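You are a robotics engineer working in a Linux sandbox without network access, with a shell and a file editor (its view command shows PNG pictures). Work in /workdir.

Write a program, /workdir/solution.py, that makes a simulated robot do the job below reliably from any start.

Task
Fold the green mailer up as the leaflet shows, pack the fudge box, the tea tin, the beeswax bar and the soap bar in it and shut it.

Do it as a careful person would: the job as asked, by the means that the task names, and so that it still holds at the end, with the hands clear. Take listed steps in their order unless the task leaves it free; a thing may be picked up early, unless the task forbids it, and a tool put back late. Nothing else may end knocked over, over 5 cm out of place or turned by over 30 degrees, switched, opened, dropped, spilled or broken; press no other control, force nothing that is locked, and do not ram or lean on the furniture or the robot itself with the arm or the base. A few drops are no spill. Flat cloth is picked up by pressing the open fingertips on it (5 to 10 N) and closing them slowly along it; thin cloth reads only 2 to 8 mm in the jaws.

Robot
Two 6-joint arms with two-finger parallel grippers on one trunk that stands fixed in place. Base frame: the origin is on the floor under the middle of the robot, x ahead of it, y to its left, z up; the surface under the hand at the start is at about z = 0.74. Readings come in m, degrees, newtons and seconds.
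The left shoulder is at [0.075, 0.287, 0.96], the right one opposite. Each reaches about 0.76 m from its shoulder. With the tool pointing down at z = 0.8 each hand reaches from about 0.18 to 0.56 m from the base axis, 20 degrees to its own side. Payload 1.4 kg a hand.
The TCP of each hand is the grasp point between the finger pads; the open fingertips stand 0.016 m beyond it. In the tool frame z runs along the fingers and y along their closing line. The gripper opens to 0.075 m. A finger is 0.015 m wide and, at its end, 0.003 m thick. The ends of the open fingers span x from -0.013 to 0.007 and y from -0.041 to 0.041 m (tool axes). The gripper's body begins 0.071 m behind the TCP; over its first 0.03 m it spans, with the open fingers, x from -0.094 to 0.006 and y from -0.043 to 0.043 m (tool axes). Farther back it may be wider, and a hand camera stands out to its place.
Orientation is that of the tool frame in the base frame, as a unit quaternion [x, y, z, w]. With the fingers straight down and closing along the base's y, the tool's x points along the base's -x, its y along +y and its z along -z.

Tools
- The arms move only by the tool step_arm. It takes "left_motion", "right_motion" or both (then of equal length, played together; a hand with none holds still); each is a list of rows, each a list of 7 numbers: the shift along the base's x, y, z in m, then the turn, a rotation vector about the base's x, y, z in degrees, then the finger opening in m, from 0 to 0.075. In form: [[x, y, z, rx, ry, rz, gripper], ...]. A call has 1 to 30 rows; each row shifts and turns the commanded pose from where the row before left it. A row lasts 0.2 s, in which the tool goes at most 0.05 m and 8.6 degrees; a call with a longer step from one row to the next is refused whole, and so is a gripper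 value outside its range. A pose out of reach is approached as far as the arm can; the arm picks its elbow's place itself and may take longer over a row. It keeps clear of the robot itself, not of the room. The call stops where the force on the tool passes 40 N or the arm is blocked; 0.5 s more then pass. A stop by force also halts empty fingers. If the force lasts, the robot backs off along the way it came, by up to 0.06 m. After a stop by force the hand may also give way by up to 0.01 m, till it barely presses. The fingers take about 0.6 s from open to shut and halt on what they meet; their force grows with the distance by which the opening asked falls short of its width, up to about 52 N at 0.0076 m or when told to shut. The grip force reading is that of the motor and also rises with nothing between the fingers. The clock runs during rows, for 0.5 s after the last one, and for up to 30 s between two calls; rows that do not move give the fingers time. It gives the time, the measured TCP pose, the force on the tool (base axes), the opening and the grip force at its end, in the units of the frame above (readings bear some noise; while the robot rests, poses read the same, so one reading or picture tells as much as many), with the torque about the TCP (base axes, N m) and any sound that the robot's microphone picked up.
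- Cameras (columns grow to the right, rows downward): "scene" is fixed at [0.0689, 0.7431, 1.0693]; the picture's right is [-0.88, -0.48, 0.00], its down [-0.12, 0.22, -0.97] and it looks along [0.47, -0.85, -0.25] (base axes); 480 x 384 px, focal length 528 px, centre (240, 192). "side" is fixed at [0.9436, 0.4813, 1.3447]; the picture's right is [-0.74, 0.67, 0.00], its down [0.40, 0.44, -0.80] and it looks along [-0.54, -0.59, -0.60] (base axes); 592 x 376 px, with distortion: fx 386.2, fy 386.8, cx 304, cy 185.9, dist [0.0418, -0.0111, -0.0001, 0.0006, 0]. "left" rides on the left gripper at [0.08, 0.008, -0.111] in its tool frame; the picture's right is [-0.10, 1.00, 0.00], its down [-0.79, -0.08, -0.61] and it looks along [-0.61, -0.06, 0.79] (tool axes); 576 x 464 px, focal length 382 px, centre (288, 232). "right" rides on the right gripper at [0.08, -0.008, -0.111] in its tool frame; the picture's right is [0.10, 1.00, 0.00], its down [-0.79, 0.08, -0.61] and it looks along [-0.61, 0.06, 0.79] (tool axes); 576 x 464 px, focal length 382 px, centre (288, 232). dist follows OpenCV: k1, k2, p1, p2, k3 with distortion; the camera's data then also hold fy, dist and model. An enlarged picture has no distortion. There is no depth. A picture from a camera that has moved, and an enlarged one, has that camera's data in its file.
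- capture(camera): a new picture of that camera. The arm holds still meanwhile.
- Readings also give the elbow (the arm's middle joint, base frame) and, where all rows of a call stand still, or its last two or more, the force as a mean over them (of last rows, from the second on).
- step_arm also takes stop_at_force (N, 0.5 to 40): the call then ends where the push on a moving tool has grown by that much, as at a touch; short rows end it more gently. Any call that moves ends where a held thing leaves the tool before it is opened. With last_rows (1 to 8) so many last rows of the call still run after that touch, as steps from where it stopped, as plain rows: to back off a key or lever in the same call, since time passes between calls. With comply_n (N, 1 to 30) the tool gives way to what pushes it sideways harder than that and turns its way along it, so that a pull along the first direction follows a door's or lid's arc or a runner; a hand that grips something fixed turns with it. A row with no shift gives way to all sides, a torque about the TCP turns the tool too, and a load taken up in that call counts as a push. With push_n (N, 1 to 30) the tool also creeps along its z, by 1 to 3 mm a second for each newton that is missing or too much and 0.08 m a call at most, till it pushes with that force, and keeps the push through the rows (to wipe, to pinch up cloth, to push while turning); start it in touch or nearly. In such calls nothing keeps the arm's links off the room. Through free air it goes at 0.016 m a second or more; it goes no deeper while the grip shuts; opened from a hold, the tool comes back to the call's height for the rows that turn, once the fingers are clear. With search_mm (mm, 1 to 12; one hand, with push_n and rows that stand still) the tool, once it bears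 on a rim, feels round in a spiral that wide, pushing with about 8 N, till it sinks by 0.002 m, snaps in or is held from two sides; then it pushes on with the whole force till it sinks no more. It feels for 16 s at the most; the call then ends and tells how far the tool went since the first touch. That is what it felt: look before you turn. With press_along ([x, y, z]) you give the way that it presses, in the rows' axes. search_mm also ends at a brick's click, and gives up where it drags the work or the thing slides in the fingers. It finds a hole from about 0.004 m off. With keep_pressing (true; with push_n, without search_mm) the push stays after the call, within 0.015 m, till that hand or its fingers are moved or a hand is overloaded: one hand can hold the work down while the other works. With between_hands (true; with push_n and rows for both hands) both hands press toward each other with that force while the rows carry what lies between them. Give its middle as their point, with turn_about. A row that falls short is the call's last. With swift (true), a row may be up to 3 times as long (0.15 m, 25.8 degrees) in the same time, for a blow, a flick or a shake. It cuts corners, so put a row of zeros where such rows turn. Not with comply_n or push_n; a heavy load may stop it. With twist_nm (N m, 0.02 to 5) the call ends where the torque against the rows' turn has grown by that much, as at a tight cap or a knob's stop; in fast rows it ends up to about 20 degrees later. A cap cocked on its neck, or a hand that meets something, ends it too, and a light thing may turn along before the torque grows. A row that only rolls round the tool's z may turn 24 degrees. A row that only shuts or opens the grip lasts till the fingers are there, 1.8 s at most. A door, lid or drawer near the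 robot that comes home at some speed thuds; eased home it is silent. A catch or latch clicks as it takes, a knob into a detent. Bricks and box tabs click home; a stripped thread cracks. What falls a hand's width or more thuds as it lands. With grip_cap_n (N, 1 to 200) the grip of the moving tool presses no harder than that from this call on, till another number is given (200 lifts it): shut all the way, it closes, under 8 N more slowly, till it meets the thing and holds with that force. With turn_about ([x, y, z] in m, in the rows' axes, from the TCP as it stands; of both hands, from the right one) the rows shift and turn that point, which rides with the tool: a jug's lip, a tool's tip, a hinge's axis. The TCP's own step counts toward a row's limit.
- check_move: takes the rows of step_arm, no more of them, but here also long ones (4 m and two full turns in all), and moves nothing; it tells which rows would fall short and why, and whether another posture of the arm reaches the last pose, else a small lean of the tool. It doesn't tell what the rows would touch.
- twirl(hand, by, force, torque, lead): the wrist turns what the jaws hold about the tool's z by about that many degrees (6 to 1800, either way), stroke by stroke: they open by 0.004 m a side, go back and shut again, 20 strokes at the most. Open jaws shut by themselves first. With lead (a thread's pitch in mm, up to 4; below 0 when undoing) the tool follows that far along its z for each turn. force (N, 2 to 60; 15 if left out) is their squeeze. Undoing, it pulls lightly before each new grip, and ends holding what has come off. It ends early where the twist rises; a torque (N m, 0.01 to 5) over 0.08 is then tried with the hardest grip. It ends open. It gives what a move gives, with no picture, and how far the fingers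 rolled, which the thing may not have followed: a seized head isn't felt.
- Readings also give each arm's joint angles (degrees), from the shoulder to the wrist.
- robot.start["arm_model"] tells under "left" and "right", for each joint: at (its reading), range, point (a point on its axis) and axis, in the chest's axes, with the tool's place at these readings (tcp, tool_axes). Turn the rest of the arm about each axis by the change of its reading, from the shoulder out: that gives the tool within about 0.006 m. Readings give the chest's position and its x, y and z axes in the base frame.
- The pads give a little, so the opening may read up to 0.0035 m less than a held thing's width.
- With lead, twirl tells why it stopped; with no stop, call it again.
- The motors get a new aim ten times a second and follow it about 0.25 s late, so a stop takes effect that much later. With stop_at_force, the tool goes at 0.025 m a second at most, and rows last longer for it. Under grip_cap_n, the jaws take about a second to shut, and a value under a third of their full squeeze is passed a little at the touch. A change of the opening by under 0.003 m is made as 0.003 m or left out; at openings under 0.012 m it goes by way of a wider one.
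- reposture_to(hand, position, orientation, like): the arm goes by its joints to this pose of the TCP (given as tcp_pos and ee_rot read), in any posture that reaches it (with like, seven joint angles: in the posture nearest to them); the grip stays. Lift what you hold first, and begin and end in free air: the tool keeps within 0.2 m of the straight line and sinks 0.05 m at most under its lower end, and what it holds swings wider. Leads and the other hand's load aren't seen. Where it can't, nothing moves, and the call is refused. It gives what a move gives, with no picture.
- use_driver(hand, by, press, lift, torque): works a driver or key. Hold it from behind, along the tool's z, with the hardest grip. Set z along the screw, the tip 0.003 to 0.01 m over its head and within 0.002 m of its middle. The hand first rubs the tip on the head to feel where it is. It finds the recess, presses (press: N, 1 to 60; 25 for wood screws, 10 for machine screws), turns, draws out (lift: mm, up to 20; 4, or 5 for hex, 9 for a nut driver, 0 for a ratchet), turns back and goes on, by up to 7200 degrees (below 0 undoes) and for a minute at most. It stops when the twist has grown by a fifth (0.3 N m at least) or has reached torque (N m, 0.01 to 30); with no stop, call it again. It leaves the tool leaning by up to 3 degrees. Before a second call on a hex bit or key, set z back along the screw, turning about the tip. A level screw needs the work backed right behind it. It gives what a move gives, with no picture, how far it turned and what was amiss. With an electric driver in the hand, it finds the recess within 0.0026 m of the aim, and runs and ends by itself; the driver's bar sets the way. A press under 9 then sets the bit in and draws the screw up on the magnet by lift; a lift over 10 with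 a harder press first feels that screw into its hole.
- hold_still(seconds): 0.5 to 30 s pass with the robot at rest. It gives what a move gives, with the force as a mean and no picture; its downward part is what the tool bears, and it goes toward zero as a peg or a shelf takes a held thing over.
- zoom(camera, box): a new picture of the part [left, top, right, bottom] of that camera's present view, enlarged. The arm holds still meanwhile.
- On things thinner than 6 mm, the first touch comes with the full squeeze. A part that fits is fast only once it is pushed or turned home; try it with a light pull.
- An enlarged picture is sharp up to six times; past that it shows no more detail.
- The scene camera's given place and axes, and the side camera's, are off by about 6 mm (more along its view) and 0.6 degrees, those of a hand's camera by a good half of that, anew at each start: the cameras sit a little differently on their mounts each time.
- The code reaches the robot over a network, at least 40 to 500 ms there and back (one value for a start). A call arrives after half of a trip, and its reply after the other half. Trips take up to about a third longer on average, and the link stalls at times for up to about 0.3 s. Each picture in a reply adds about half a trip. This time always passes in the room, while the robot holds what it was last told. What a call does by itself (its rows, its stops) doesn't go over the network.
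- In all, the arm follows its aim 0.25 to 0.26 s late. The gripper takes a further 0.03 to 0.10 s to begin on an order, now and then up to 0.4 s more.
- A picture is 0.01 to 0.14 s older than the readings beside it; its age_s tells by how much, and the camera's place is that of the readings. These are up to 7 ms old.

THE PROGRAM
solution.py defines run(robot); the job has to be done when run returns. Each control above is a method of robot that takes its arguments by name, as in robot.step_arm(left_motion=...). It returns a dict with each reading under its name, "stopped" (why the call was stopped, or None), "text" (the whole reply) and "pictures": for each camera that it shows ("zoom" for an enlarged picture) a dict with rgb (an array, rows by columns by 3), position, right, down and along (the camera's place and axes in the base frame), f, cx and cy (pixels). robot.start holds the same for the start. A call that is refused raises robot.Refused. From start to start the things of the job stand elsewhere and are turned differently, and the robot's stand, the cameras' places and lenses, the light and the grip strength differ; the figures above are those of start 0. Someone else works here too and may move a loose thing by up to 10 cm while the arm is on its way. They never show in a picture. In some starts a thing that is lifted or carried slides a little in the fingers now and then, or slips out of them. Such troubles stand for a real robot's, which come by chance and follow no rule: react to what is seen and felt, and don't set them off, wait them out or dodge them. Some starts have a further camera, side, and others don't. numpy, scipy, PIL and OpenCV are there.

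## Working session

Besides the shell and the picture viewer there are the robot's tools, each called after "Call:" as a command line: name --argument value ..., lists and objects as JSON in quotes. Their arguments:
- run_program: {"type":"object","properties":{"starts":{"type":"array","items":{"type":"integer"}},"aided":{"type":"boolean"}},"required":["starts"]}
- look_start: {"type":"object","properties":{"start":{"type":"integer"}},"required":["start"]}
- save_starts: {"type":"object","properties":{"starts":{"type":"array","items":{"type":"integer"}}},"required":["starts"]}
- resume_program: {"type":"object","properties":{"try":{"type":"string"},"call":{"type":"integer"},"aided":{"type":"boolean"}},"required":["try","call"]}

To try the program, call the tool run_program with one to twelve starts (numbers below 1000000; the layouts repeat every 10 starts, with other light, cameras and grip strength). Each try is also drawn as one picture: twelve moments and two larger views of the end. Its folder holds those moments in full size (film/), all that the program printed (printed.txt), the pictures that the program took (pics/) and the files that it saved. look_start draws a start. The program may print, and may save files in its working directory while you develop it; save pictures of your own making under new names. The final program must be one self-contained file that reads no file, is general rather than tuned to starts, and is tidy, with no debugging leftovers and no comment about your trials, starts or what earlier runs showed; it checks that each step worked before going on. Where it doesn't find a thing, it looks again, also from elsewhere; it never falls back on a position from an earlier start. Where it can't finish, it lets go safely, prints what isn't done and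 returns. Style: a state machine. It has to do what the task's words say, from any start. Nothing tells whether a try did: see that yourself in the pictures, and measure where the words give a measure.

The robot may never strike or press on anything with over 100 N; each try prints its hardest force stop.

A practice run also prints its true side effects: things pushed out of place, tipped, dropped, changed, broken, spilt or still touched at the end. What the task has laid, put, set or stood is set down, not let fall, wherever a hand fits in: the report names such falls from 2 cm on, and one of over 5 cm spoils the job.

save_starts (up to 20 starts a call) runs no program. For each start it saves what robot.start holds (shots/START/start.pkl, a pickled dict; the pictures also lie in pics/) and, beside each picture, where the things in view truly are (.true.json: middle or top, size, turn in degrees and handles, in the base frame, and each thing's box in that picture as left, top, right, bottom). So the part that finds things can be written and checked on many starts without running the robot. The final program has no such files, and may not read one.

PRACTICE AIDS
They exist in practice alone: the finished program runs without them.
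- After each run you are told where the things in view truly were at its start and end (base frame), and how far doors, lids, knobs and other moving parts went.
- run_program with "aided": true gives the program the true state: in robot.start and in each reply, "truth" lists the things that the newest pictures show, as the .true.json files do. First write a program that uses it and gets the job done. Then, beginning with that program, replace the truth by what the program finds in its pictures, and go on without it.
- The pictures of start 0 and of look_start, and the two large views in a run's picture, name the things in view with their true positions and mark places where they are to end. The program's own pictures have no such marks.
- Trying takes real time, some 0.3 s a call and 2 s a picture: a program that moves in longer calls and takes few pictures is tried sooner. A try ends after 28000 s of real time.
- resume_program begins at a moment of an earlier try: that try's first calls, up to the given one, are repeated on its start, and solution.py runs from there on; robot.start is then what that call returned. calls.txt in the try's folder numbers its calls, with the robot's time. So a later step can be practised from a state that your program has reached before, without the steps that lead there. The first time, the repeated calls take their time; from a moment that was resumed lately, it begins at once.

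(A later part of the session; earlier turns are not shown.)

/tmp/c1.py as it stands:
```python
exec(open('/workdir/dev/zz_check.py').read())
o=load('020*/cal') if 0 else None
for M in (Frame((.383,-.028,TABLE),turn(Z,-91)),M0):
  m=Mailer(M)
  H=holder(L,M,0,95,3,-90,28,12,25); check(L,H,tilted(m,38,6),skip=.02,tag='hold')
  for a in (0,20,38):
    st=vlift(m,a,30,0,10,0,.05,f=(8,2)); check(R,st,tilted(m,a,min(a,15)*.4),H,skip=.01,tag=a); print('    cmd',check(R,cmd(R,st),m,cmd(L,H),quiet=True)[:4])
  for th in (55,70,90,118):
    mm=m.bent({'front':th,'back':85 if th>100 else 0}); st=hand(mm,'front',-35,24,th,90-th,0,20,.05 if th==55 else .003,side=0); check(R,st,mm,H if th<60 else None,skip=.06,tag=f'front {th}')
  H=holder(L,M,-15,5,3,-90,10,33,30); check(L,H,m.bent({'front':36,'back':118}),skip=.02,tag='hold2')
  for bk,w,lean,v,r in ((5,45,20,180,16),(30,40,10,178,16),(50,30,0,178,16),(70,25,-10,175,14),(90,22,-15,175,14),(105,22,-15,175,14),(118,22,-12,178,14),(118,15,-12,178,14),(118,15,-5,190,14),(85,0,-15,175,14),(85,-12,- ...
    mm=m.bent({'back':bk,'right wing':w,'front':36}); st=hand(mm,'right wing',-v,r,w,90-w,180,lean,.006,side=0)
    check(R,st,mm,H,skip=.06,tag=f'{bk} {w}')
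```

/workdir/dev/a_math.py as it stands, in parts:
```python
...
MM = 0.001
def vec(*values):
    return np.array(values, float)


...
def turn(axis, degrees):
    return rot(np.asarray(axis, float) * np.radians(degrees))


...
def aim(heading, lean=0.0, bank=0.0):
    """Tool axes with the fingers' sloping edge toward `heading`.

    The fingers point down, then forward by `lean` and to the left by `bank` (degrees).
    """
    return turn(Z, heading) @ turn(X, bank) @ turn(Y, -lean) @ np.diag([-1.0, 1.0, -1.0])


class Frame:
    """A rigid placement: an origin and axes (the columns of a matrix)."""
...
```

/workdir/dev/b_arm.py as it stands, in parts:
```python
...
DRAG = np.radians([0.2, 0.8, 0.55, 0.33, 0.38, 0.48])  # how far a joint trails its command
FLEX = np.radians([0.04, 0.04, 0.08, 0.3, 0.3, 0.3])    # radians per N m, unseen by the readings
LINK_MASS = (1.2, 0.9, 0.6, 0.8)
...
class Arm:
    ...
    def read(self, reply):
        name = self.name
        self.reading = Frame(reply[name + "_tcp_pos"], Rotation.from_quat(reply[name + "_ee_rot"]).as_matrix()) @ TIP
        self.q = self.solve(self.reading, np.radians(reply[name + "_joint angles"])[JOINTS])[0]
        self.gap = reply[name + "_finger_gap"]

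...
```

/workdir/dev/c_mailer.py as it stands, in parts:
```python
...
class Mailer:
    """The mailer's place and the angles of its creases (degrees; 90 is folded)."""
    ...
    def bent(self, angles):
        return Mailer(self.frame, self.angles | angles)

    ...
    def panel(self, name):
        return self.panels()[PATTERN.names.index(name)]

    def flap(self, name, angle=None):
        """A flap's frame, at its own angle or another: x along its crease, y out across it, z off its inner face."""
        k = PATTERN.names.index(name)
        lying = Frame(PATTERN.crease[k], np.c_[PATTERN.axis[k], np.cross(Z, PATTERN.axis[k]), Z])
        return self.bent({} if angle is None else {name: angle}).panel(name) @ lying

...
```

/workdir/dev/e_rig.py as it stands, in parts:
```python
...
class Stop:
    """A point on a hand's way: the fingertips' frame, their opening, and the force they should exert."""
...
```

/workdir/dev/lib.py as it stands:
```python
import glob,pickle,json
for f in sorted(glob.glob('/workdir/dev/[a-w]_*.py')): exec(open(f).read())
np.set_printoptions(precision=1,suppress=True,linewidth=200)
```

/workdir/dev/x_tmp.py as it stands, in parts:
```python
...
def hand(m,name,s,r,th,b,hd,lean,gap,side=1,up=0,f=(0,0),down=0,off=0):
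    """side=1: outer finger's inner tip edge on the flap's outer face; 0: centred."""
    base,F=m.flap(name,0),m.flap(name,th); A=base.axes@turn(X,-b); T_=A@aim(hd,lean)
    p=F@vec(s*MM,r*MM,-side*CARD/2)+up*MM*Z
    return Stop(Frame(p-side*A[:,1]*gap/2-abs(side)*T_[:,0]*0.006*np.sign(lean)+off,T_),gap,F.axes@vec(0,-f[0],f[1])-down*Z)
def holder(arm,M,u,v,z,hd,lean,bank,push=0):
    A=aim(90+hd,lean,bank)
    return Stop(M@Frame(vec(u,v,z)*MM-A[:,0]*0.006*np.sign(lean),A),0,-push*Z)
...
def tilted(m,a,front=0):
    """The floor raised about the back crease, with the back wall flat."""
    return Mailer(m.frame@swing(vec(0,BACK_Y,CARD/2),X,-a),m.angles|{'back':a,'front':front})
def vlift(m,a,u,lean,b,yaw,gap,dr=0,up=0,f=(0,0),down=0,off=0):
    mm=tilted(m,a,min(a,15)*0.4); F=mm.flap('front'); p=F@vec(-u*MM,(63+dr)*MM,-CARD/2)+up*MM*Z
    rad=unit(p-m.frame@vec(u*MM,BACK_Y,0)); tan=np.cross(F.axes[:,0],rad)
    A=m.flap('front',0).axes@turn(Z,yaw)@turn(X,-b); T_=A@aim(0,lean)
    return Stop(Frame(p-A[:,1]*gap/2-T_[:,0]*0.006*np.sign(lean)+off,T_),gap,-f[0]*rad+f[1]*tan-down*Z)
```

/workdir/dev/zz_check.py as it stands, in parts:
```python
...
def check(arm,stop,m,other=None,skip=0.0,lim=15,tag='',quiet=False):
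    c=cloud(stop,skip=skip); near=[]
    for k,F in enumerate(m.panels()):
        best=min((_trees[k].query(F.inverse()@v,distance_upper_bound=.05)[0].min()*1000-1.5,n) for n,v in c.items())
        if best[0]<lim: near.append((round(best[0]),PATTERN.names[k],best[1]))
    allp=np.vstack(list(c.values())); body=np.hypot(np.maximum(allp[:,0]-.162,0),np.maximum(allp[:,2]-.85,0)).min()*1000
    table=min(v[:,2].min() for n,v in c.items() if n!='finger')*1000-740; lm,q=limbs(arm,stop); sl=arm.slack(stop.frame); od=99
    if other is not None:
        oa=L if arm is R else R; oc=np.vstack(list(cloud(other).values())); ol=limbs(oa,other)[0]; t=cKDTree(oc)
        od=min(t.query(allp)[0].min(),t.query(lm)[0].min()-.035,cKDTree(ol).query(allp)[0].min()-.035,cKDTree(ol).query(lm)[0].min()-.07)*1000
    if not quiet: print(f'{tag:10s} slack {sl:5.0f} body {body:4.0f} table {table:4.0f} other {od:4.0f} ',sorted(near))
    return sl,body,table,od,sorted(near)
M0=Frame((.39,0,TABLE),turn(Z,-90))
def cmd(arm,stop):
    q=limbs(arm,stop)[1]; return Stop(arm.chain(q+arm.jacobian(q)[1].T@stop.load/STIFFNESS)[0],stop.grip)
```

```bash
cd /workdir/dev; sed -i 's/FLEX = np.radians(\[0.04, 0.04, 0.08, 0.3, 0.3, 0.3\])/FLEX = np.radians([0.06, 0.05, 0.1, 0.66, 0.6, 0.6])/' b_arm.py; sed -i 's/{tag:10s}/{str(tag):10s}/' zz_check.py; python3 /tmp/c1.py
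```

```text
hold       slack    33 body  238 table   49 other   99  []
0          slack    58 body   48 table   69 other   77  [(8, 'front', 'finger')]
    cmd (np.float64(59.109600085627434), np.float64(79.47903945034821), np.float64(75.1599602965747), np.float64(12.382551116407818))
20         slack    48 body   74 table  142 other   60  [(8, 'front', 'finger')]
    cmd (np.float64(55.121988584273524), np.float64(106.59517588497772), np.float64(143.17288617425118), np.float64(-9.967583412241018))
38         slack    36 body  128 table  195 other   10  [(9, 'front', 'finger')]
    cmd (np.float64(43.18115772756006), np.float64(150.5336832661376), np.float64(189.90811761505654), np.float64(-10.451236503831815))
front 55   slack    25 body   24 table   47 other   99  []
front 70   slack    35 body   58 table   70 other   99  []
front 90   slack    54 body  103 table   92 other   99  []
front 118  slack    31 body  152 table   58 other   99  [(-1, 'tuck', 'wrist'), (3, 'lid', 'wrist')]
hold2      slack    60 body   93 table   37 other   99  [(9, 'lid', 'rail'), (13, 'floor', 'finger')]
5 45       slack    41 body  237 table   32 other   82  []
30 40      slack    41 body  211 table   39 other   99  []
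50 30      slack    29 body  207 table   32 other  108  []
70 25      slack    26 body  201 table   35 other   94  [(11, 'right wing', 'finger')]
90 22      slack    27 body  174 table   35 other   88  [(7, 'right wing', 'finger')]
105 22     slack    13 body  109 table   13 other   80  [(7, 'right wing', 'finger'), (10, 'right inner', 'cam')]
118 22     slack  -202 body   56 table   -9 other   82  [(0, 'right inner', 'cam'), (9, 'right wing', 'finger')]
118 15     slack   -91 body   87 table   -1 other   87  [(-1, 'right inner', 'cam'), (9, 'right wing', 'finger')]
118 15     slack  -225 body   88 table   -5 other   90  [(-1, 'right inner', 'cam')]
85 0       slack    13 body  245 table   33 other  114  [(7, 'right wing', 'finger')]
85 -12     slack   -71 body  264 table   30 other  125  [(7, 'right wing', 'finger')]
hold       slack    37 body  246 table   49 other   99  []
0          slack    60 body   55 table   69 other   73  [(8, 'front', 'finger')]
    cmd (np.float64(58.62473608969095), np.float64(87.71974519982147), np.float64(75.98852413555062), np.float64(7.958103070644413))
20         slack    46 body   81 table  142 other   55  [(8, 'front', 'finger')]
    cmd (np.float64(52.334413385432406), np.float64(114.25901562028024), np.float64(143.0420374306683), np.float64(-10.489829624944091))
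38         slack    34 body  135 table  195 other    9  [(9, 'front', 'finger')]
    cmd (np.float64(40.54115192544306), np.float64(157.06456712287766), np.float64(189.0669473743493), np.float64(-14.978340723236672))
front 55   slack    31 body   31 table   47 other   99  []
front 70   slack    42 body   65 table   70 other   99  []
front 90   slack    60 body  112 table   92 other   99  []
front 118  slack    28 body  160 table   58 other   99  [(-1, 'tuck', 'wrist'), (3, 'lid', 'wrist')]
hold2      slack    59 body   99 table   37 other   99  [(9, 'lid', 'rail'), (13, 'floor', 'finger')]
5 45       slack    37 body  247 table   32 other   82  []
30 40      slack    44 body  221 table   39 other   99  []
50 30      slack    31 body  218 table   32 other  108  []
70 25      slack    29 body  212 table   35 other   94  [(11, 'right wing', 'finger')]
90 22      slack    30 body  185 table   35 other   88  [(7, 'right wing', 'finger')]
105 22     slack    12 body  121 table   13 other   80  [(7, 'right wing', 'finger'), (10, 'right inner', 'cam')]
118 22     slack  -188 body   68 table   -9 other   82  [(0, 'right inner', 'cam'), (9, 'right wing', 'finger')]
118 15     slack   -91 body   99 table   -1 other   87  [(-1, 'right inner', 'cam'), (9, 'right wing', 'finger')]
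118 15     slack  -203 body  101 table   -5 other   90  [(-1, 'right inner', 'cam')]
85 0       slack    13 body  256 table   33 other  114  [(7, 'right wing', 'finger')]
85 -12     slack   -59 body  275 table   30 other  125  [(7, 'right wing', 'finger')]
```

```bash
cd /workdir/dev; cat > /tmp/c1.py <<'EOF'
exec(open('/workdir/dev/zz_check.py').read())
M=M0; m=Mailer(M)
for hu,hv,hd,hl,hb in ((-20,100,-90,35,5),(-20,105,-90,35,0),(-30,105,-90,35,0),(-30,105,-90,35,-8)):
  H=holder(L,M,hu,hv,3,hd,hl,hb,25); check(L,H,tilted(m,36,6),skip=.02,tag='hold')
  for u,lean,b in ((30,0,10),(30,20,10),(45,20,10),(30,20,20),(45,15,25)):
    out=[]
    for a in (0,20,35):
      st=vlift(m,a,u,lean,b,0,.05,f=(7,2)); out.append(round(check(R,cmd(R,st),m,cmd(L,H),quiet=True)[3]))
    print('   ',u,lean,b,out,end='')
  print()
for u,lean in ((35,30),(50,30),(60,25)):
    mm=m.bent({'front':118,'back':88}); check(R,hand(mm,'front',-u,24,118,-28,0,lean,.003,side=0),mm,None,skip=.06,tag=f'front {u} {lean}')
    mm=m.bent({'front':55,'back':88}); check(R,hand(mm,'front',-u,24,55,35,0,lean,.05,side=0),mm,None,skip=.06,tag=f'front {u} {lean}')
def wingpush(m,bk,roll,w,lean,u,v,gap=.05,lid=0,wing=0):
    mm=m.bent({'back':bk,'lid':lid,'right wing':wing}); p=mm.panel('right wing')@vec(u*MM,v*MM,0)
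    A=m.bent({'back':roll,'lid':0}).flap('right wing',0).axes@turn(X,w-90)
    return mm,Stop(Frame(p-A[:,1]*gap/2,A@aim(180,lean)),gap)
H=holder(L,M,-15,0,3,-90,10,35,30)
for bk,roll,w,lean,u,v,lid,wing in ((15,15,45,20,130,175,0,0),(30,30,35,15,112,160,8,35),(50,55,28,5,112,155,8,28),(70,75,25,-8,112,152,8,25),(90,90,20,-20,112,152,8,20),(105,90,15,-25,112,152,8,15),(118,90,15,-25,112,152,8,15),(118,95,10,-28,112,152,8,15)):
    mm,st=wingpush(m.bent({'front':36}),bk,roll,w,lean,u,v,.06,lid,wing); check(R,st,mm,H,skip=.04,tag=f'{bk}'); 
check(L,H,mm,skip=.03)
EOF
python3 /tmp/c1.py
```

```text
hold       slack    35 body  267 table   35 other   99  []
    30 0 10 [32, 33, 19]    30 20 10 [32, 54, 55]    45 20 10 [45, 67, 69]    30 20 20 [43, 68, 64]    45 15 25 [60, 79, 72]
hold       slack    25 body  283 table   37 other   99  []
    30 0 10 [48, 43, 26]    30 20 10 [43, 62, 59]    45 20 10 [51, 75, 73]    30 20 20 [57, 76, 69]    45 15 25 [71, 88, 78]
hold       slack    26 body  283 table   37 other   99  []
    30 0 10 [52, 50, 33]    30 20 10 [47, 69, 66]    45 20 10 [57, 82, 80]    30 20 20 [61, 83, 76]    45 15 25 [76, 95, 85]
hold       slack    11 body  292 table   33 other   99  []
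    30 0 10 [75, 58, 41]    30 20 10 [69, 78, 73]    45 20 10 [74, 91, 87]    30 20 20 [83, 91, 84]    45 15 25 [95, 102, 93]
front 35 30 slack    39 body  157 table   50 other   99  [(-1, 'lid', 'wrist'), (-1, 'right wing', 'wrist'), (-1, 'tuck', 'wrist'), (10, 'front', 'finger')]
front 35 30 slack    23 body   27 table   42 other   99  []
front 50 30 slack    38 body  157 table   50 other   99  [(0, 'right wing', 'wrist'), (1, 'lid', 'wrist'), (2, 'tuck', 'wrist'), (10, 'front', 'finger')]
front 50 30 slack    21 body   27 table   42 other   99  []
front 60 25 slack    33 body  159 table   55 other   99  [(-1, 'right wing', 'wrist'), (-1, 'tuck', 'wrist'), (0, 'lid', 'wrist'), (13, 'front', 'finger')]
front 60 25 slack    22 body   28 table   45 other   99  []
15         slack    52 body  224 table   43 other   78  []
30         slack    42 body  189 table   35 other   76  [(7, 'right wing', 'finger')]
50         slack    30 body  182 table    9 other   68  [(4, 'right wing', 'finger'), (6, 'right inner', 'cam')]
70         slack    31 body  180 table   11 other   50  [(2, 'right wing', 'finger'), (8, 'right inner', 'cam')]
90         slack    33 body  170 table   23 other   44  [(3, 'right wing', 'finger')]
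105        slack    33 body  164 table   32 other   44  [(1, 'right wing', 'rail')]
118        slack    32 body  147 table   24 other   45  [(2, 'right wing', 'rail')]
118        slack    33 body  151 table   25 other   48  [(3, 'right wing', 'rail')]
           slack    57 body   87 table   34 other   99  [(8, 'lid', 'rail')]
```

```bash
cd /workdir/dev; wc -l *.py; cat a_math.py b_arm.py
```

```text
   95 a_math.py
  157 b_arm.py
  133 c_mailer.py
  160 d_vision.py
   30 e2.py
   29 e4.py
   14 e5.py
   17 e6.py
   23 e7.py
  134 e_rig.py
   86 f_calib.py
   96 g_place.py
    3 lib.py
   89 x_tmp.py
   54 z_dev.py
   37 zz_check.py
    4 zzz_wrap.py
 1161 total
import cv2
import numpy as np
from scipy.optimize import least_squares
from scipy.spatial import cKDTree
from scipy.spatial.transform import Rotation

# ---------------------------------------------------------------- geometry

X, Y, Z = np.eye(3)
MM = 0.001


def vec(*values):
    return np.array(values, float)


def unit(v):
    return v / np.linalg.norm(v)


def rot(v):
    """Rotation matrix of a rotation vector in radians."""
    return cv2.Rodrigues(np.asarray(v, float))[0]


def turn(axis, degrees):
    return rot(np.asarray(axis, float) * np.radians(degrees))


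def rotvec(matrix):
    return Rotation.from_matrix(matrix).as_rotvec()


def orthonormal(matrix):
    u, _, vt = np.linalg.svd(matrix)
    return u @ vt


def wrap(degrees):
    return (degrees + 180) % 360 - 180


def polar(degrees):
    return vec(np.cos(np.radians(degrees)), np.sin(np.radians(degrees)), 0)


def azimuth(v):
    return np.degrees(np.arctan2(v[1], v[0]))


def aim(heading, lean=0.0, bank=0.0):
    """Tool axes with the fingers' sloping edge toward `heading`.

    The fingers point down, then forward by `lean` and to the left by `bank` (degrees).
    """
    return turn(Z, heading) @ turn(X, bank) @ turn(Y, -lean) @ np.diag([-1.0, 1.0, -1.0])


class Frame:
    """A rigid placement: an origin and axes (the columns of a matrix)."""

    def __init__(self, origin=(0, 0, 0), axes=np.eye(3)):
        self.origin, self.axes = np.array(origin, float), axes

    def __matmul__(self, other):
        if isinstance(other, Frame):
            return Frame(self @ other.origin, self.axes @ other.axes)
        return np.asarray(other) @ self.axes.T + self.origin

    def inverse(self):
        return Frame(-self.origin @ self.axes, self.axes.T)

    def shifted(self, by):
        return Frame(self.origin + by, self.axes)

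    def nudged(self, step):
        """Shifted by step[:3] and turned about its origin by the rotation vector step[3:]."""
        return Frame(self.origin + step[:3], rot(step[3:]) @ self.axes)

    def minus(self, other):
        """The step that nudges `other` into this frame."""
        return np.r_[self.origin - other.origin, rotvec(self.axes @ other.axes.T)]

    def blend(self, other, share):
        return self.nudged(share * other.minus(self))

    @property
    def yaw(self):
        return azimuth(self.axes[:, 0])


def swing(point, axis, degrees):
    """The motion that turns about a line."""
    axes = turn(axis, degrees)
    return Frame(point - axes @ point, axes)


# ---------------------------------------------------------------- the arms

SIDE = {"left": 1, "right": -1}
JOINTS = [0, 1, 3, 4, 5, 6]
TIP = Frame((0, 0, 0.016))
OPEN, SHUT = 0.075, 0.0
STIFFNESS = vec(80, 80, 80, 10, 10, 10)           # N m per radian, joint by joint
DRAG = np.radians([0.2, 0.8, 0.55, 0.33, 0.38, 0.48])  # how far a joint trails its command
FLEX = np.radians([0.06, 0.05, 0.1, 0.66, 0.6, 0.6])    # radians per N m, unseen by the readings
LINK_MASS = (1.2, 0.9, 0.6, 0.8)

# The arm's error terms and their spreads: joint zeros, sag, backlash, base and camera mount.
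ZERO, SAG, LASH, BASE, MOUNT = (slice(6 * k, 6 * k + 6) for k in range(5))
ERROR_SPREAD = np.r_[np.radians([0.7, 0.7, 0.7, 3, 3, 3]), np.radians([0.01, 0.06, 0.1, 0.4, 0.3, 0.01]),
                     np.radians([0.1] * 6), [0.015] * 3, np.radians([0.8] * 3),
                     [0.003] * 3, np.radians([0.4] * 3)]


def finger_hulls(gap):
    """Convex pieces of the fingers and their rail, in the fingertip frame."""
    sections = [(0.0, -0.006, 0.003), (-0.018, -0.022, 0.007), (-0.046, -0.05, 0.014),
                (-0.066, -0.094, 0.023), (-0.088, -0.094, 0.023)]
    hulls = [[(x, side * (gap / 2 + y), z) for z, back, thick in pair for x in (0.006, back) for y in (0, thick)]
             for side in (1, -1) for pair in zip(sections, sections[1:])]
    hulls.append([(x, y, z) for x in (0.008, -0.096) for y in (-0.05, 0.05) for z in (-0.074, -0.106)])
    return np.array(hulls)


class Arm:
    """One arm: its kinematics as read, and the errors that lie between reading and truth."""

    def __init__(self, name, start):
        model, chest = start["arm_model"][name], vec(*start["chest position"])
        self.name, self.side = name, SIDE[name]
        self.at = np.radians(model["at"])[JOINTS]
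        self.range = np.radians(model["range"])[JOINTS]
        self.points = np.array(model["point"])[JOINTS] + chest
        self.axes = np.array([unit(a) for a in np.array(model["axis"])[JOINTS]])
        self.rest = Frame(model["tcp"] + chest, orthonormal(np.array(model["tool_axes"]).T)) @ TIP
        self.error = np.zeros(30)
        self.read(start)
        self.mount = self.reading.inverse() @ camera_frame(start["pictures"][name])
        self.lose_track()
        self.sense, self.trim, self.drag = np.zeros(6), np.zeros(6), DRAG.copy()
        self.doubt = np.tile(np.diag(np.radians([0.4, 0.2]) ** 2), (6, 1, 1))
        self.grip = self.gap

    def lose_track(self):
        """Take the readings for the command, which is not known exactly."""
        self.sent, self.command, self.wanted = self.reading, self.q.copy(), self.q.copy()
        self.load, self.lost = np.zeros(6), True

    def read(self, reply):
        name = self.name
        self.reading = Frame(reply[name + "_tcp_pos"], Rotation.from_quat(reply[name + "_ee_rot"]).as_matrix()) @ TIP
        self.q = self.solve(self.reading, np.radians(reply[name + "_joint angles"])[JOINTS])[0]
        self.gap = reply[name + "_finger_gap"]

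    def chain(self, q):
        """The fingertip frame, and each joint's point and axis, at joint angles q."""
        axes, shift = np.eye(3), np.zeros(3)
        points, lines = np.empty((6, 3)), np.empty((6, 3))
        for j, (line, point, angle) in enumerate(zip(self.axes, self.points, q - self.at)):
            points[j], lines[j] = axes @ point + shift, axes @ line
            axes = axes @ rot(line * angle)
            shift = points[j] - axes @ point
        return Frame(shift, axes) @ self.rest, points, lines

    def jacobian(self, q):
        tip, points, lines = self.chain(q)
        return tip, np.vstack([np.cross(lines, tip.origin - points).T, lines.T])

    def solve(self, goal, q):
        """Joint angles for a fingertip frame, and by how much they miss it (m)."""
        weight = vec(1, 1, 1, 0.2, 0.2, 0.2)
        for _ in range(40):
            tip, jacobian = self.jacobian(q)
            miss, jacobian = goal.minus(tip) * weight, jacobian * weight[:, None]
            if miss @ miss < 1e-10:
                break
            step = np.linalg.solve(jacobian.T @ jacobian + 1e-5 * np.eye(6), jacobian.T @ miss)
            q = np.clip(q + step * min(1, 0.4 / (np.abs(step).max() + 1e-9)), *self.range.T)
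        return q, np.linalg.norm(miss)

    def gravity(self, q):
        tip, points, lines = self.chain(q)
        centres = [points[1:3].mean(0), points[2:4].mean(0), points[4], tip @ vec(-0.044, 0, -0.116)]
        weights = 9.8 * np.array(LINK_MASS)[:, None] * (np.arange(6) <= np.array([[1], [2], [3], [5]]))
        arms = np.array(centres)[:, None] - points
        return (weights * (arms[..., 0] * lines[:, 1] - arms[..., 1] * lines[:, 0])).sum(0)

    def footing(self, error):
        axes = rot(error[BASE][3:])
        return Frame(self.points[0] - axes @ self.points[0] + error[BASE][:3], axes)

    def true_tip(self, q, lag, error, torque=None):
        torque = self.gravity(q) if torque is None else torque
        bent = q + error[ZERO] + error[SAG] * torque + error[LASH] * np.tanh(lag / 0.002)
        return self.footing(error) @ self.chain(bent)[0]

    def true_mount(self, error):
        return self.mount.nudged(error[MOUNT])

    @property
    def tip(self):
        """Where the fingertips truly are."""
        return self.true_tip(self.q - self.flex(self.q, self.load), self.command - self.q, self.error)

    @property
    def goal(self):
        """Where the fingertips are meant to be."""
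        return self.true_tip(self.wanted - self.flex(self.wanted, self.load), np.zeros(6), self.error)

    @property
    def push(self):
        """The force that the fingertips exert, judged by how far the joints stay behind."""
        levers = self.jacobian(self.q)[1][:3].T / STIFFNESS[:, None]
        return self.load[:3] + np.linalg.lstsq(levers, self.wanted - self.q, rcond=None)[0]

    def flex(self, q, load):
        """How far the links bend back behind the joints' readings under a load."""
        return FLEX * (load @ self.jacobian(q)[1]) if load.any() else 0

    def angles_for(self, goal, near=None, load=np.zeros(6)):
        """The joint readings that put the fingertips truly at `goal`, and the miss (m)."""
        near = self.wanted if near is None else near
        q, miss = self.solve(self.footing(self.error).inverse() @ goal, near + self.error[ZERO])
        q = q - self.error[ZERO] - self.error[SAG] * self.gravity(q) + self.flex(q, load)
        return q, miss + 0.2 * np.abs(q - np.clip(q, *self.range.T)).max()

    def learn(self):
        """In free air: revise each joint's offset and drag from where it has come to rest."""
        short = self.wanted - self.q
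        for j, sense in enumerate(self.sense):
            doubt, cause = self.doubt[j] + np.diag(np.radians([0.1, 0.05]) ** 2), vec(1, sense)
            gain = doubt @ cause / (cause @ doubt @ cause + np.radians(0.12) ** 2)
            self.doubt[j] = doubt - np.outer(gain, cause @ doubt)
            self.trim[j], self.drag[j] = (self.trim[j], self.drag[j]) + gain * np.clip(short[j], -0.015, 0.015)
        self.drag = np.clip(self.drag, 0.3 * DRAG, 2 * DRAG)
        self.sense = np.where(np.abs(short) > 0.001, np.sign(short), self.sense)

    def outreach(self, frame):
        """The frame, tilted away from the shoulder as far as the arm needs to reach it in comfort."""
        axis = np.cross(unit((frame.origin - self.points[0]) * vec(1, 1, 0)), Z)
        tilted = [Frame(frame.origin, turn(axis, tilt) @ frame.axes) for tilt in range(0, 52, 3)]
        return max(tilted, key=lambda option: min(self.slack(option), 8))

    def slack(self, goal):
        """The least distance of a joint from its end at `goal` (degrees); negative if out of reach."""
        reach = goal.origin - self.points[0]
        seed = np.radians([-self.side * azimuth(reach), 40, 80, 50, 90, 0])
        q, miss = self.angles_for(goal, seed)
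        if miss > 0.0005:
            return -50 - 1000 * miss
        return np.degrees(min(np.abs(q[:, None] - self.range).min(), q[2] - np.radians(50)))
```

```bash
cd /workdir/dev; cat c_mailer.py d_vision.py
```

```text
# ---------------------------------------------------------------- the mailer
# Its frame: the origin under the middle of the floor, x to its right side, y toward the lid.

TABLE = 0.74
CARD = 2.9 * MM
FRONT_Y, BACK_Y, SIDE_X, EAR_X, WALL = -0.0665, 0.0665, 0.1083, 0.105, 0.0632
LID_Y, TUCK_Y, WING_X = 0.1297, 0.259, 0.0972


def mirrored(half):
    return half + [(-x, y) for x, y in half[::-1] if x]


def panel_table():
    """Each panel's name, parent, a point of its crease, the way it extends, and its outline (mm)."""
    panels = [
        ("floor", None, (0, 0), (0, 1), mirrored([(108.3, -66.5), (108.3, 66.5)])),
        ("front", "floor", (0, -66.5), (0, -1), mirrored(
            [(0, -118.5), (4, -119.3), (7.8, -121.7), (10.2, -125.3), (11, -129.5), (105.3, -129.5), (105.3, -66.5)])),
        ("back", "floor", (0, 66.5), (0, 1), mirrored([(105.3, 66.5), (105.3, 129.7)])),
        ("lid", "back", (0, 129.7), (0, 1), mirrored([(97.2, 129.7), (97.2, 259.3)])),
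        ("tuck", "lid", (0, 259.3), (0, 1), mirrored(
            [(92, 259.3), (92, 296), (90.5, 303.5), (86, 310), (79.5, 314.3), (72, 315.8)]))]
    ear = [(105.3, 69.5), (163.5, 69.5), (166.5, 72.5), (166.5, 112), (143, 124.5), (105.3, 126.8)]
    wing = [(97.2, 131.4), (104, 132.5), (112, 136.5), (120, 142.3), (128, 150.5), (135, 159.5),
            (150.3, 187), (150.3, 234), (97.2, 252.8)]
    for hand, s in SIDE.items():
        for name, parent, crease, outline in (
                ("front ear", "front", 105.3, [(x, -y) for x, y in ear]),
                ("back ear", "back", 105.3, ear),
                ("outer", "floor", 108.3, [(108.3, -68), (171.4, -68), (171.4, 68), (108.3, 68)]),
                ("top", hand + " outer", 171.4, [(171.4, -64.5), (177.8, -64.2), (177.8, 64.2), (171.4, 64.5)]),
                ("inner", hand + " top", 177.8, [(177.8, -64.2), (238.5, -61), (238.5, 61), (177.8, 64.2)]),
                ("wing", "lid", 97.2, wing)):
            panels.append((f"{hand} {name}", parent, (-s * crease, 0), (-s, 0), [(-s * x, y) for x, y in outline]))
    return panels


class Pattern:
    """The die-cut shape: which panel lies where, and points along all edges."""
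    CELL, CORNER, SPACING = 0.25 * MM, vec(-0.26, -0.15), 2 * MM

    def __init__(self):
        table = panel_table()
        self.names = [row[0] for row in table]
        self.parent = [self.names.index(row[1]) if row[1] else -1 for row in table]
        self.crease = np.array([(x * MM, y * MM, CARD / 2) for _, _, (x, y), _, _ in table])
        self.axis = np.array([np.cross(vec(*row[3], 0), Z) for row in table])
        self.outlines = [np.array(row[4]) * MM for row in table]
        self.moves_with = np.eye(len(table), dtype=bool)
        for k, parent in enumerate(self.parent[1:], 1):
            self.moves_with[k] |= self.moves_with[parent]
        slots = [np.array([(99.3, 20.8), (104, 20.8), (104, 48.3), (99.3, 48.3)]) * [a * MM, b * MM]
                 for a in (1, -1) for b in (1, -1)]
        loops = [(k, loop, k) for k, loop in enumerate(self.outlines)] + [(0, loop, -1) for loop in slots]
        self.map = np.zeros((1920, 2080), np.uint8)
        for _, loop, fill in loops:
            corners = np.int32(np.round(((loop - self.CORNER) / self.CELL - 0.5) * 16))
            cv2.fillPoly(self.map, [corners], fill + 1, shift=4)
        rows = []
        for k, loop, fill in loops:
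            following = np.roll(loop, -1, 0)
            winding = np.sign(np.sum(loop[:, 0] * following[:, 1] - loop[:, 1] * following[:, 0]))
            for a, b in zip(loop, following):
                count = int(np.ceil(np.linalg.norm(b - a) / self.SPACING))
                out = unit(vec(b[1] - a[1], a[0] - b[0])) * (winding if fill >= 0 else -winding)
                rows += [(*(a + (b - a) * (i + 0.5) / count), *out, k) for i in range(count)]
        rows = np.array(rows)
        self.edge, self.outward, self.owner = rows[:, :2], rows[:, 2:4], rows[:, 4].astype(int)
        self.neighbour = self.panel_at(self.edge + 0.6 * MM * self.outward)
        self.tree = cKDTree(self.edge[::4])

    def distance(self, xy):
        """How far points lie beside the flat blank."""
        return np.where(self.panel_at(xy) < 0, self.tree.query(xy, distance_upper_bound=0.2)[0], 0)

    def panel_at(self, xy):
        """The panel's index at points of the flat blank, -1 beside it."""
        cell = np.clip((xy - self.CORNER) / self.CELL, 0, vec(2079, 1919)).astype(int)
        return self.map[cell[..., 1], cell[..., 0]].astype(int) - 1


PATTERN = Pattern()


class Mailer:
    """The mailer's place and the angles of its creases (degrees; 90 is folded)."""

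    def __init__(self, frame, angles=None):
        self.frame = frame
        self.angles = dict.fromkeys(PATTERN.names, 0.0) | (angles or {})

    def bent(self, angles):
        return Mailer(self.frame, self.angles | angles)

    def panels(self):
        """For each panel, the motion that takes its flat place to its place in the room."""
        frames = [self.frame]
        for k, name in enumerate(PATTERN.names[1:], 1):
            frames.append(frames[PATTERN.parent[k]] @ swing(PATTERN.crease[k], PATTERN.axis[k], self.angles[name]))
        return frames

    def panel(self, name):
        return self.panels()[PATTERN.names.index(name)]

    def flap(self, name, angle=None):
        """A flap's frame, at its own angle or another: x along its crease, y out across it, z off its inner face."""
        k = PATTERN.names.index(name)
        lying = Frame(PATTERN.crease[k], np.c_[PATTERN.axis[k], np.cross(Z, PATTERN.axis[k]), Z])
        return self.bent({} if angle is None else {name: angle}).panel(name) @ lying

    def visible_edges(self, eye):
        """Edge points of the faces seen from `eye`: places, outward directions, tangents and panels."""
        frames = self.panels()
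        origins, axes = np.array([f.origin for f in frames]), np.array([f.axes for f in frames])
        eyes = np.einsum("kji,kj->ki", axes, eye - origins)
        facing = eyes[:, 2] > CARD / 2
        keep = (PATTERN.neighbour < 0) | (facing[PATTERN.neighbour] != facing[PATTERN.owner])
        owner, outward = PATTERN.owner[keep], PATTERN.outward[keep]
        local = np.c_[PATTERN.edge[keep], CARD * facing[owner]]
        points = np.einsum("nij,nj->ni", axes[owner], local) + origins[owner]
        sight = points - eye
        seen = np.abs((sight * axes[owner, :, 2]).sum(1)) > 0.1 * np.linalg.norm(sight, axis=1)
        for k in range(len(frames)):
            rays = sight @ axes[k]
            share = (CARD / 2 - eyes[k, 2]) / np.where(np.abs(rays[:, 2]) < 1e-9, 1e-9, rays[:, 2])
            hit = PATTERN.panel_at(eyes[k, :2] + share[:, None] * rays[:, :2]) == k
            seen &= ~(hit & (share > 0) & (share < 0.998) & (owner != k))
        plane = axes[owner[seen], :, :2]
        return (points[seen], np.einsum("nij,nj->ni", plane, outward[seen]),
                np.einsum("nij,nj->ni", plane, outward[seen][:, ::-1] * [-1, 1]), owner[seen])


# ---------------------------------------------------------------- seeing

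def camera_frame(picture):
    return Frame(picture["position"], orthonormal(np.c_[picture["right"], picture["down"], picture["along"]]))


class View:
    """A picture, the camera's place, and how well that place is known (m, radians)."""

    def __init__(self, picture, frame, spread):
        self.rgb, self.f, self.centre = picture["rgb"], picture["f"], vec(picture["cx"], picture["cy"])
        self.frame, self.spread = frame, np.repeat(spread, 3)
        self.hidden = np.zeros(self.rgb.shape[:2], np.uint8)
        colours = self.rgb.astype(np.float32)
        self.green = cv2.GaussianBlur(colours[..., 1] - np.maximum(colours[..., 0], colours[..., 2]), (0, 0), 0.7)

    def project(self, points):
        local = self.frame.inverse() @ points
        return local[..., :2] / np.maximum(local[..., 2:], 0.005) * self.f + self.centre

    def on_plane(self, pixels, height):
        rays = np.c_[(np.atleast_2d(pixels) - self.centre) / self.f, np.ones(len(np.atleast_2d(pixels)))] @ self.frame.axes.T
        return self.frame.origin + rays * (height - self.frame.origin[2]) / np.minimum(rays[:, 2:], -1e-3)

    def sample(self, image, points):
        """The image's values at a grid of points in the room, and where they are in sight."""
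        x, y = np.float32(np.moveaxis(self.project(points) - 0.5, -1, 0))
        seen = cv2.remap(1 - self.hidden, x, y, cv2.INTER_NEAREST) > 0
        return cv2.remap(image, x, y, cv2.INTER_LINEAR), seen

    def hide(self, hulls, margin):
        mask = np.zeros_like(self.hidden)
        for hull in hulls:
            if ((self.frame.inverse() @ hull)[:, 2] > 0.005).any():
                cv2.fillConvexPoly(mask, cv2.convexHull(np.int32(np.clip(self.project(hull), -9999, 9999))), 1)
        self.hidden |= cv2.dilate(mask, cv2.getStructuringElement(cv2.MORPH_ELLIPSE, (2 * margin + 1,) * 2))

    def green_edges(self):
        """Points where green ends, with the directions that lead out of it."""
        box = np.ones((7, 7), np.uint8)
        high, low = cv2.dilate(self.green, box), cv2.erode(self.green, box)
        excess = self.green - (high + np.minimum(low, 0)) / 2
        inside = np.uint8((excess > 0) & (high > 12) & (self.green > 3))
        rim = inside > cv2.erode(inside, cv2.getStructuringElement(cv2.MORPH_CROSS, (3, 3)))
        rim &= (low < 0.3 * high) & (self.hidden == 0)
        y, x = np.nonzero(rim[3:-3, 3:-3])
        y, x = y + 3, x + 3
        slope = np.c_[cv2.Sobel(self.green, cv2.CV_32F, 1, 0)[y, x], cv2.Sobel(self.green, cv2.CV_32F, 0, 1)[y, x]] / 8
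        steep = np.linalg.norm(slope, axis=1) + 1e-6
        out = -slope / steep[:, None]
        return np.c_[x, y] + 0.5 + out * np.clip(excess[y, x] / steep, -1, 1.2)[:, None], out


COARSE = (30, 20, 12, 8, 5, 3, 2, 1.5, 1, 1, 1)
FINE = COARSE[3:]


def edge_terms(view, edges, mailer, scale):
    """Match a view's green edges with the mailer's: weights, misses and their slopes by each unknown."""
    pixels, normals = edges
    points, outward, tangent, owner = mailer.visible_edges(view.frame.origin)
    spots = view.project(points)
    along = view.project(points + 1e-4 * tangent) - spots
    length = np.linalg.norm(along, axis=1, keepdims=True) + 1e-12
    across = along[:, ::-1] * [-1, 1] / length
    across *= np.sign(((view.project(points + 1e-4 * outward) - spots) * across).sum(1))[:, None]
    stress = 2 * max(scale, 5)
    k = cKDTree(np.c_[spots, across * stress]).query(np.c_[pixels, normals * stress])[1]
    points, across, offset = points[k], across[k], pixels - spots[k]
    miss = (offset * across).sum(1)
    aside = np.maximum(np.abs((offset * along[k] / length[k]).sum(1)) - length[k, 0] * PATTERN.SPACING / 2e-4, 0)
    weight = ((normals * across).sum(1) > 0.7) / (1 + (miss ** 2 + aside ** 2) / (1.5 * scale) ** 2) ** 2
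    local = view.frame.inverse() @ points
    depth = np.maximum(local[:, 2:], 0.005)
    slope = np.c_[across / depth, -(across * local[:, :2]).sum(1, keepdims=True) / depth ** 2] @ view.frame.axes.T * view.f
    creases = [np.cross(f.axes @ axis, points - f @ crease)
               for f, axis, crease in zip(mailer.panels(), PATTERN.axis, PATTERN.crease)]
    by_angles = np.einsum("kni,ni->nk", np.array(creases), slope) * PATTERN.moves_with[owner[k]]
    by_mailer = np.c_[slope, np.cross(points - mailer.frame.origin, slope), by_angles]
    return weight, miss, by_mailer, -np.c_[slope, np.cross(points - view.frame.origin, slope)]


def fit(views, mailer, place=(1e-6,) * 6, creases=None, scales=FINE):
    """Adjust the mailer and the views' cameras, each within its spread, till the edges agree.

    Returns the mailer, the share of edges explained in each view, and the information matrix.
    """
    first, frames, names = mailer, [v.frame for v in views], PATTERN.names
    own = 6 + len(names)
    spread = np.r_[place, np.radians([(creases or {}).get(n, 1e-4) for n in names]), *[v.spread for v in views]]
    edges = [v.green_edges() for v in views]
    for scale in scales:
        information, shares = np.zeros((len(spread),) * 2), []
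        pull = -np.r_[mailer.frame.minus(first.frame), np.radians([mailer.angles[n] - first.angles[n] for n in names]),
                      *[v.frame.minus(f) for v, f in zip(views, frames)]] / spread ** 2
        for i, view in enumerate(views):
            weight, miss, by_mailer, by_camera = edge_terms(view, edges[i], mailer, scale)
            shares.append(weight.sum() / max(len(weight), 100))
            columns = np.r_[:own, own + 6 * i:own + 6 * i + 6]
            slopes = np.c_[by_mailer, by_camera]
            weighted = slopes.T * weight / (8 * scale ** 2)
            information[np.ix_(columns, columns)] += weighted @ slopes
            pull[columns] += weighted @ miss
        step = spread * np.linalg.solve(information * spread * spread[:, None] + np.eye(len(spread)), pull * spread)
        mailer = Mailer(mailer.frame.nudged(step[:6]),
                        {n: mailer.angles[n] + d for n, d in zip(names, np.degrees(step[6:own]))})
        for view, nudge in zip(views, step[own:].reshape(-1, 6)):
            view.frame = view.frame.nudged(nudge)
    return mailer, shares, information


def table_grid(cell):
    """Points of the table's plane in front of the robot; rows run along y."""
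    x, y = np.meshgrid(np.arange(-0.1, 1.0, cell), np.arange(-0.75, 0.75, cell))
    return np.stack([x, y, np.full_like(x, TABLE + CARD)], -1)


def search_blank(views):
    """The flat blank's rough place, and the share of it that the views bear out."""
    cell = 0.005
    grid = table_grid(cell)
    votes, counts = np.zeros(grid.shape[:2], np.float32), 1e-6
    for view in views:
        colours = view.rgb.astype(np.float32)
        wood = colours[..., 0] - colours[..., 2] > 0.15 * colours[..., 0] + 8
        vote, seen = view.sample(np.where(view.green > 10, 1, np.where(wood, -1, 0)).astype(np.float32), grid)
        votes, counts = votes + vote * seen, counts + np.abs(vote) * seen
    votes = np.float32(votes / np.maximum(counts, 1))
    offsets = np.stack(np.meshgrid(*[np.arange(-70, 71) * cell] * 2), -1)
    best = (-np.inf, None)
    for yaw in range(-180, 180, 3):
        shape = np.float32(PATTERN.panel_at(offsets @ turn(Z, yaw)[:2, :2]) >= 0)
        _, score, _, (column, row) = cv2.minMaxLoc(cv2.filter2D(votes, -1, shape / shape.sum(), borderType=cv2.BORDER_CONSTANT))
        if score > best[0]:
            best = (score, Frame((*grid[row, column, :2], TABLE), turn(Z, yaw)))
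    return Mailer(best[1]), best[0]


def fingertip_marks(gap):
    return np.array([(0.0055, side * (gap / 2 + 0.0012), 0) for side in (1, -1)])


def find_fingertips(view, expected):
    """The pixels of the two fingertips' ends, or None where they do not stand out."""
    light, found = view.rgb.max(2).astype(np.float32), []
    for x, y in np.int32(expected):
        patch = cv2.resize(light[y - 32:y + 40, x - 32:x + 32], None, fx=4, fy=4, interpolation=cv2.INTER_LINEAR)
        dark, bright = np.percentile(patch, 4), np.percentile(patch, 55)
        solid = cv2.morphologyEx(np.uint8(patch < (dark + bright) / 2), cv2.MORPH_OPEN, np.ones((9, 9), np.uint8))
        _, labels, stats, _ = cv2.connectedComponentsWithStats(solid)
        if bright < dark + 50 or len(stats) < 2:
            return None
        rows, columns = np.nonzero(labels == 1 + np.argmax(stats[1:, cv2.CC_STAT_AREA]))
        end = columns[rows < rows.min() + 12]
        if rows.min() < 4 or np.ptp(end) > 56:
            return None
        found.append((x - 32 + (end.mean() + 0.5) / 4, y - 32 + rows.min() / 4))
    return np.array(found)
```

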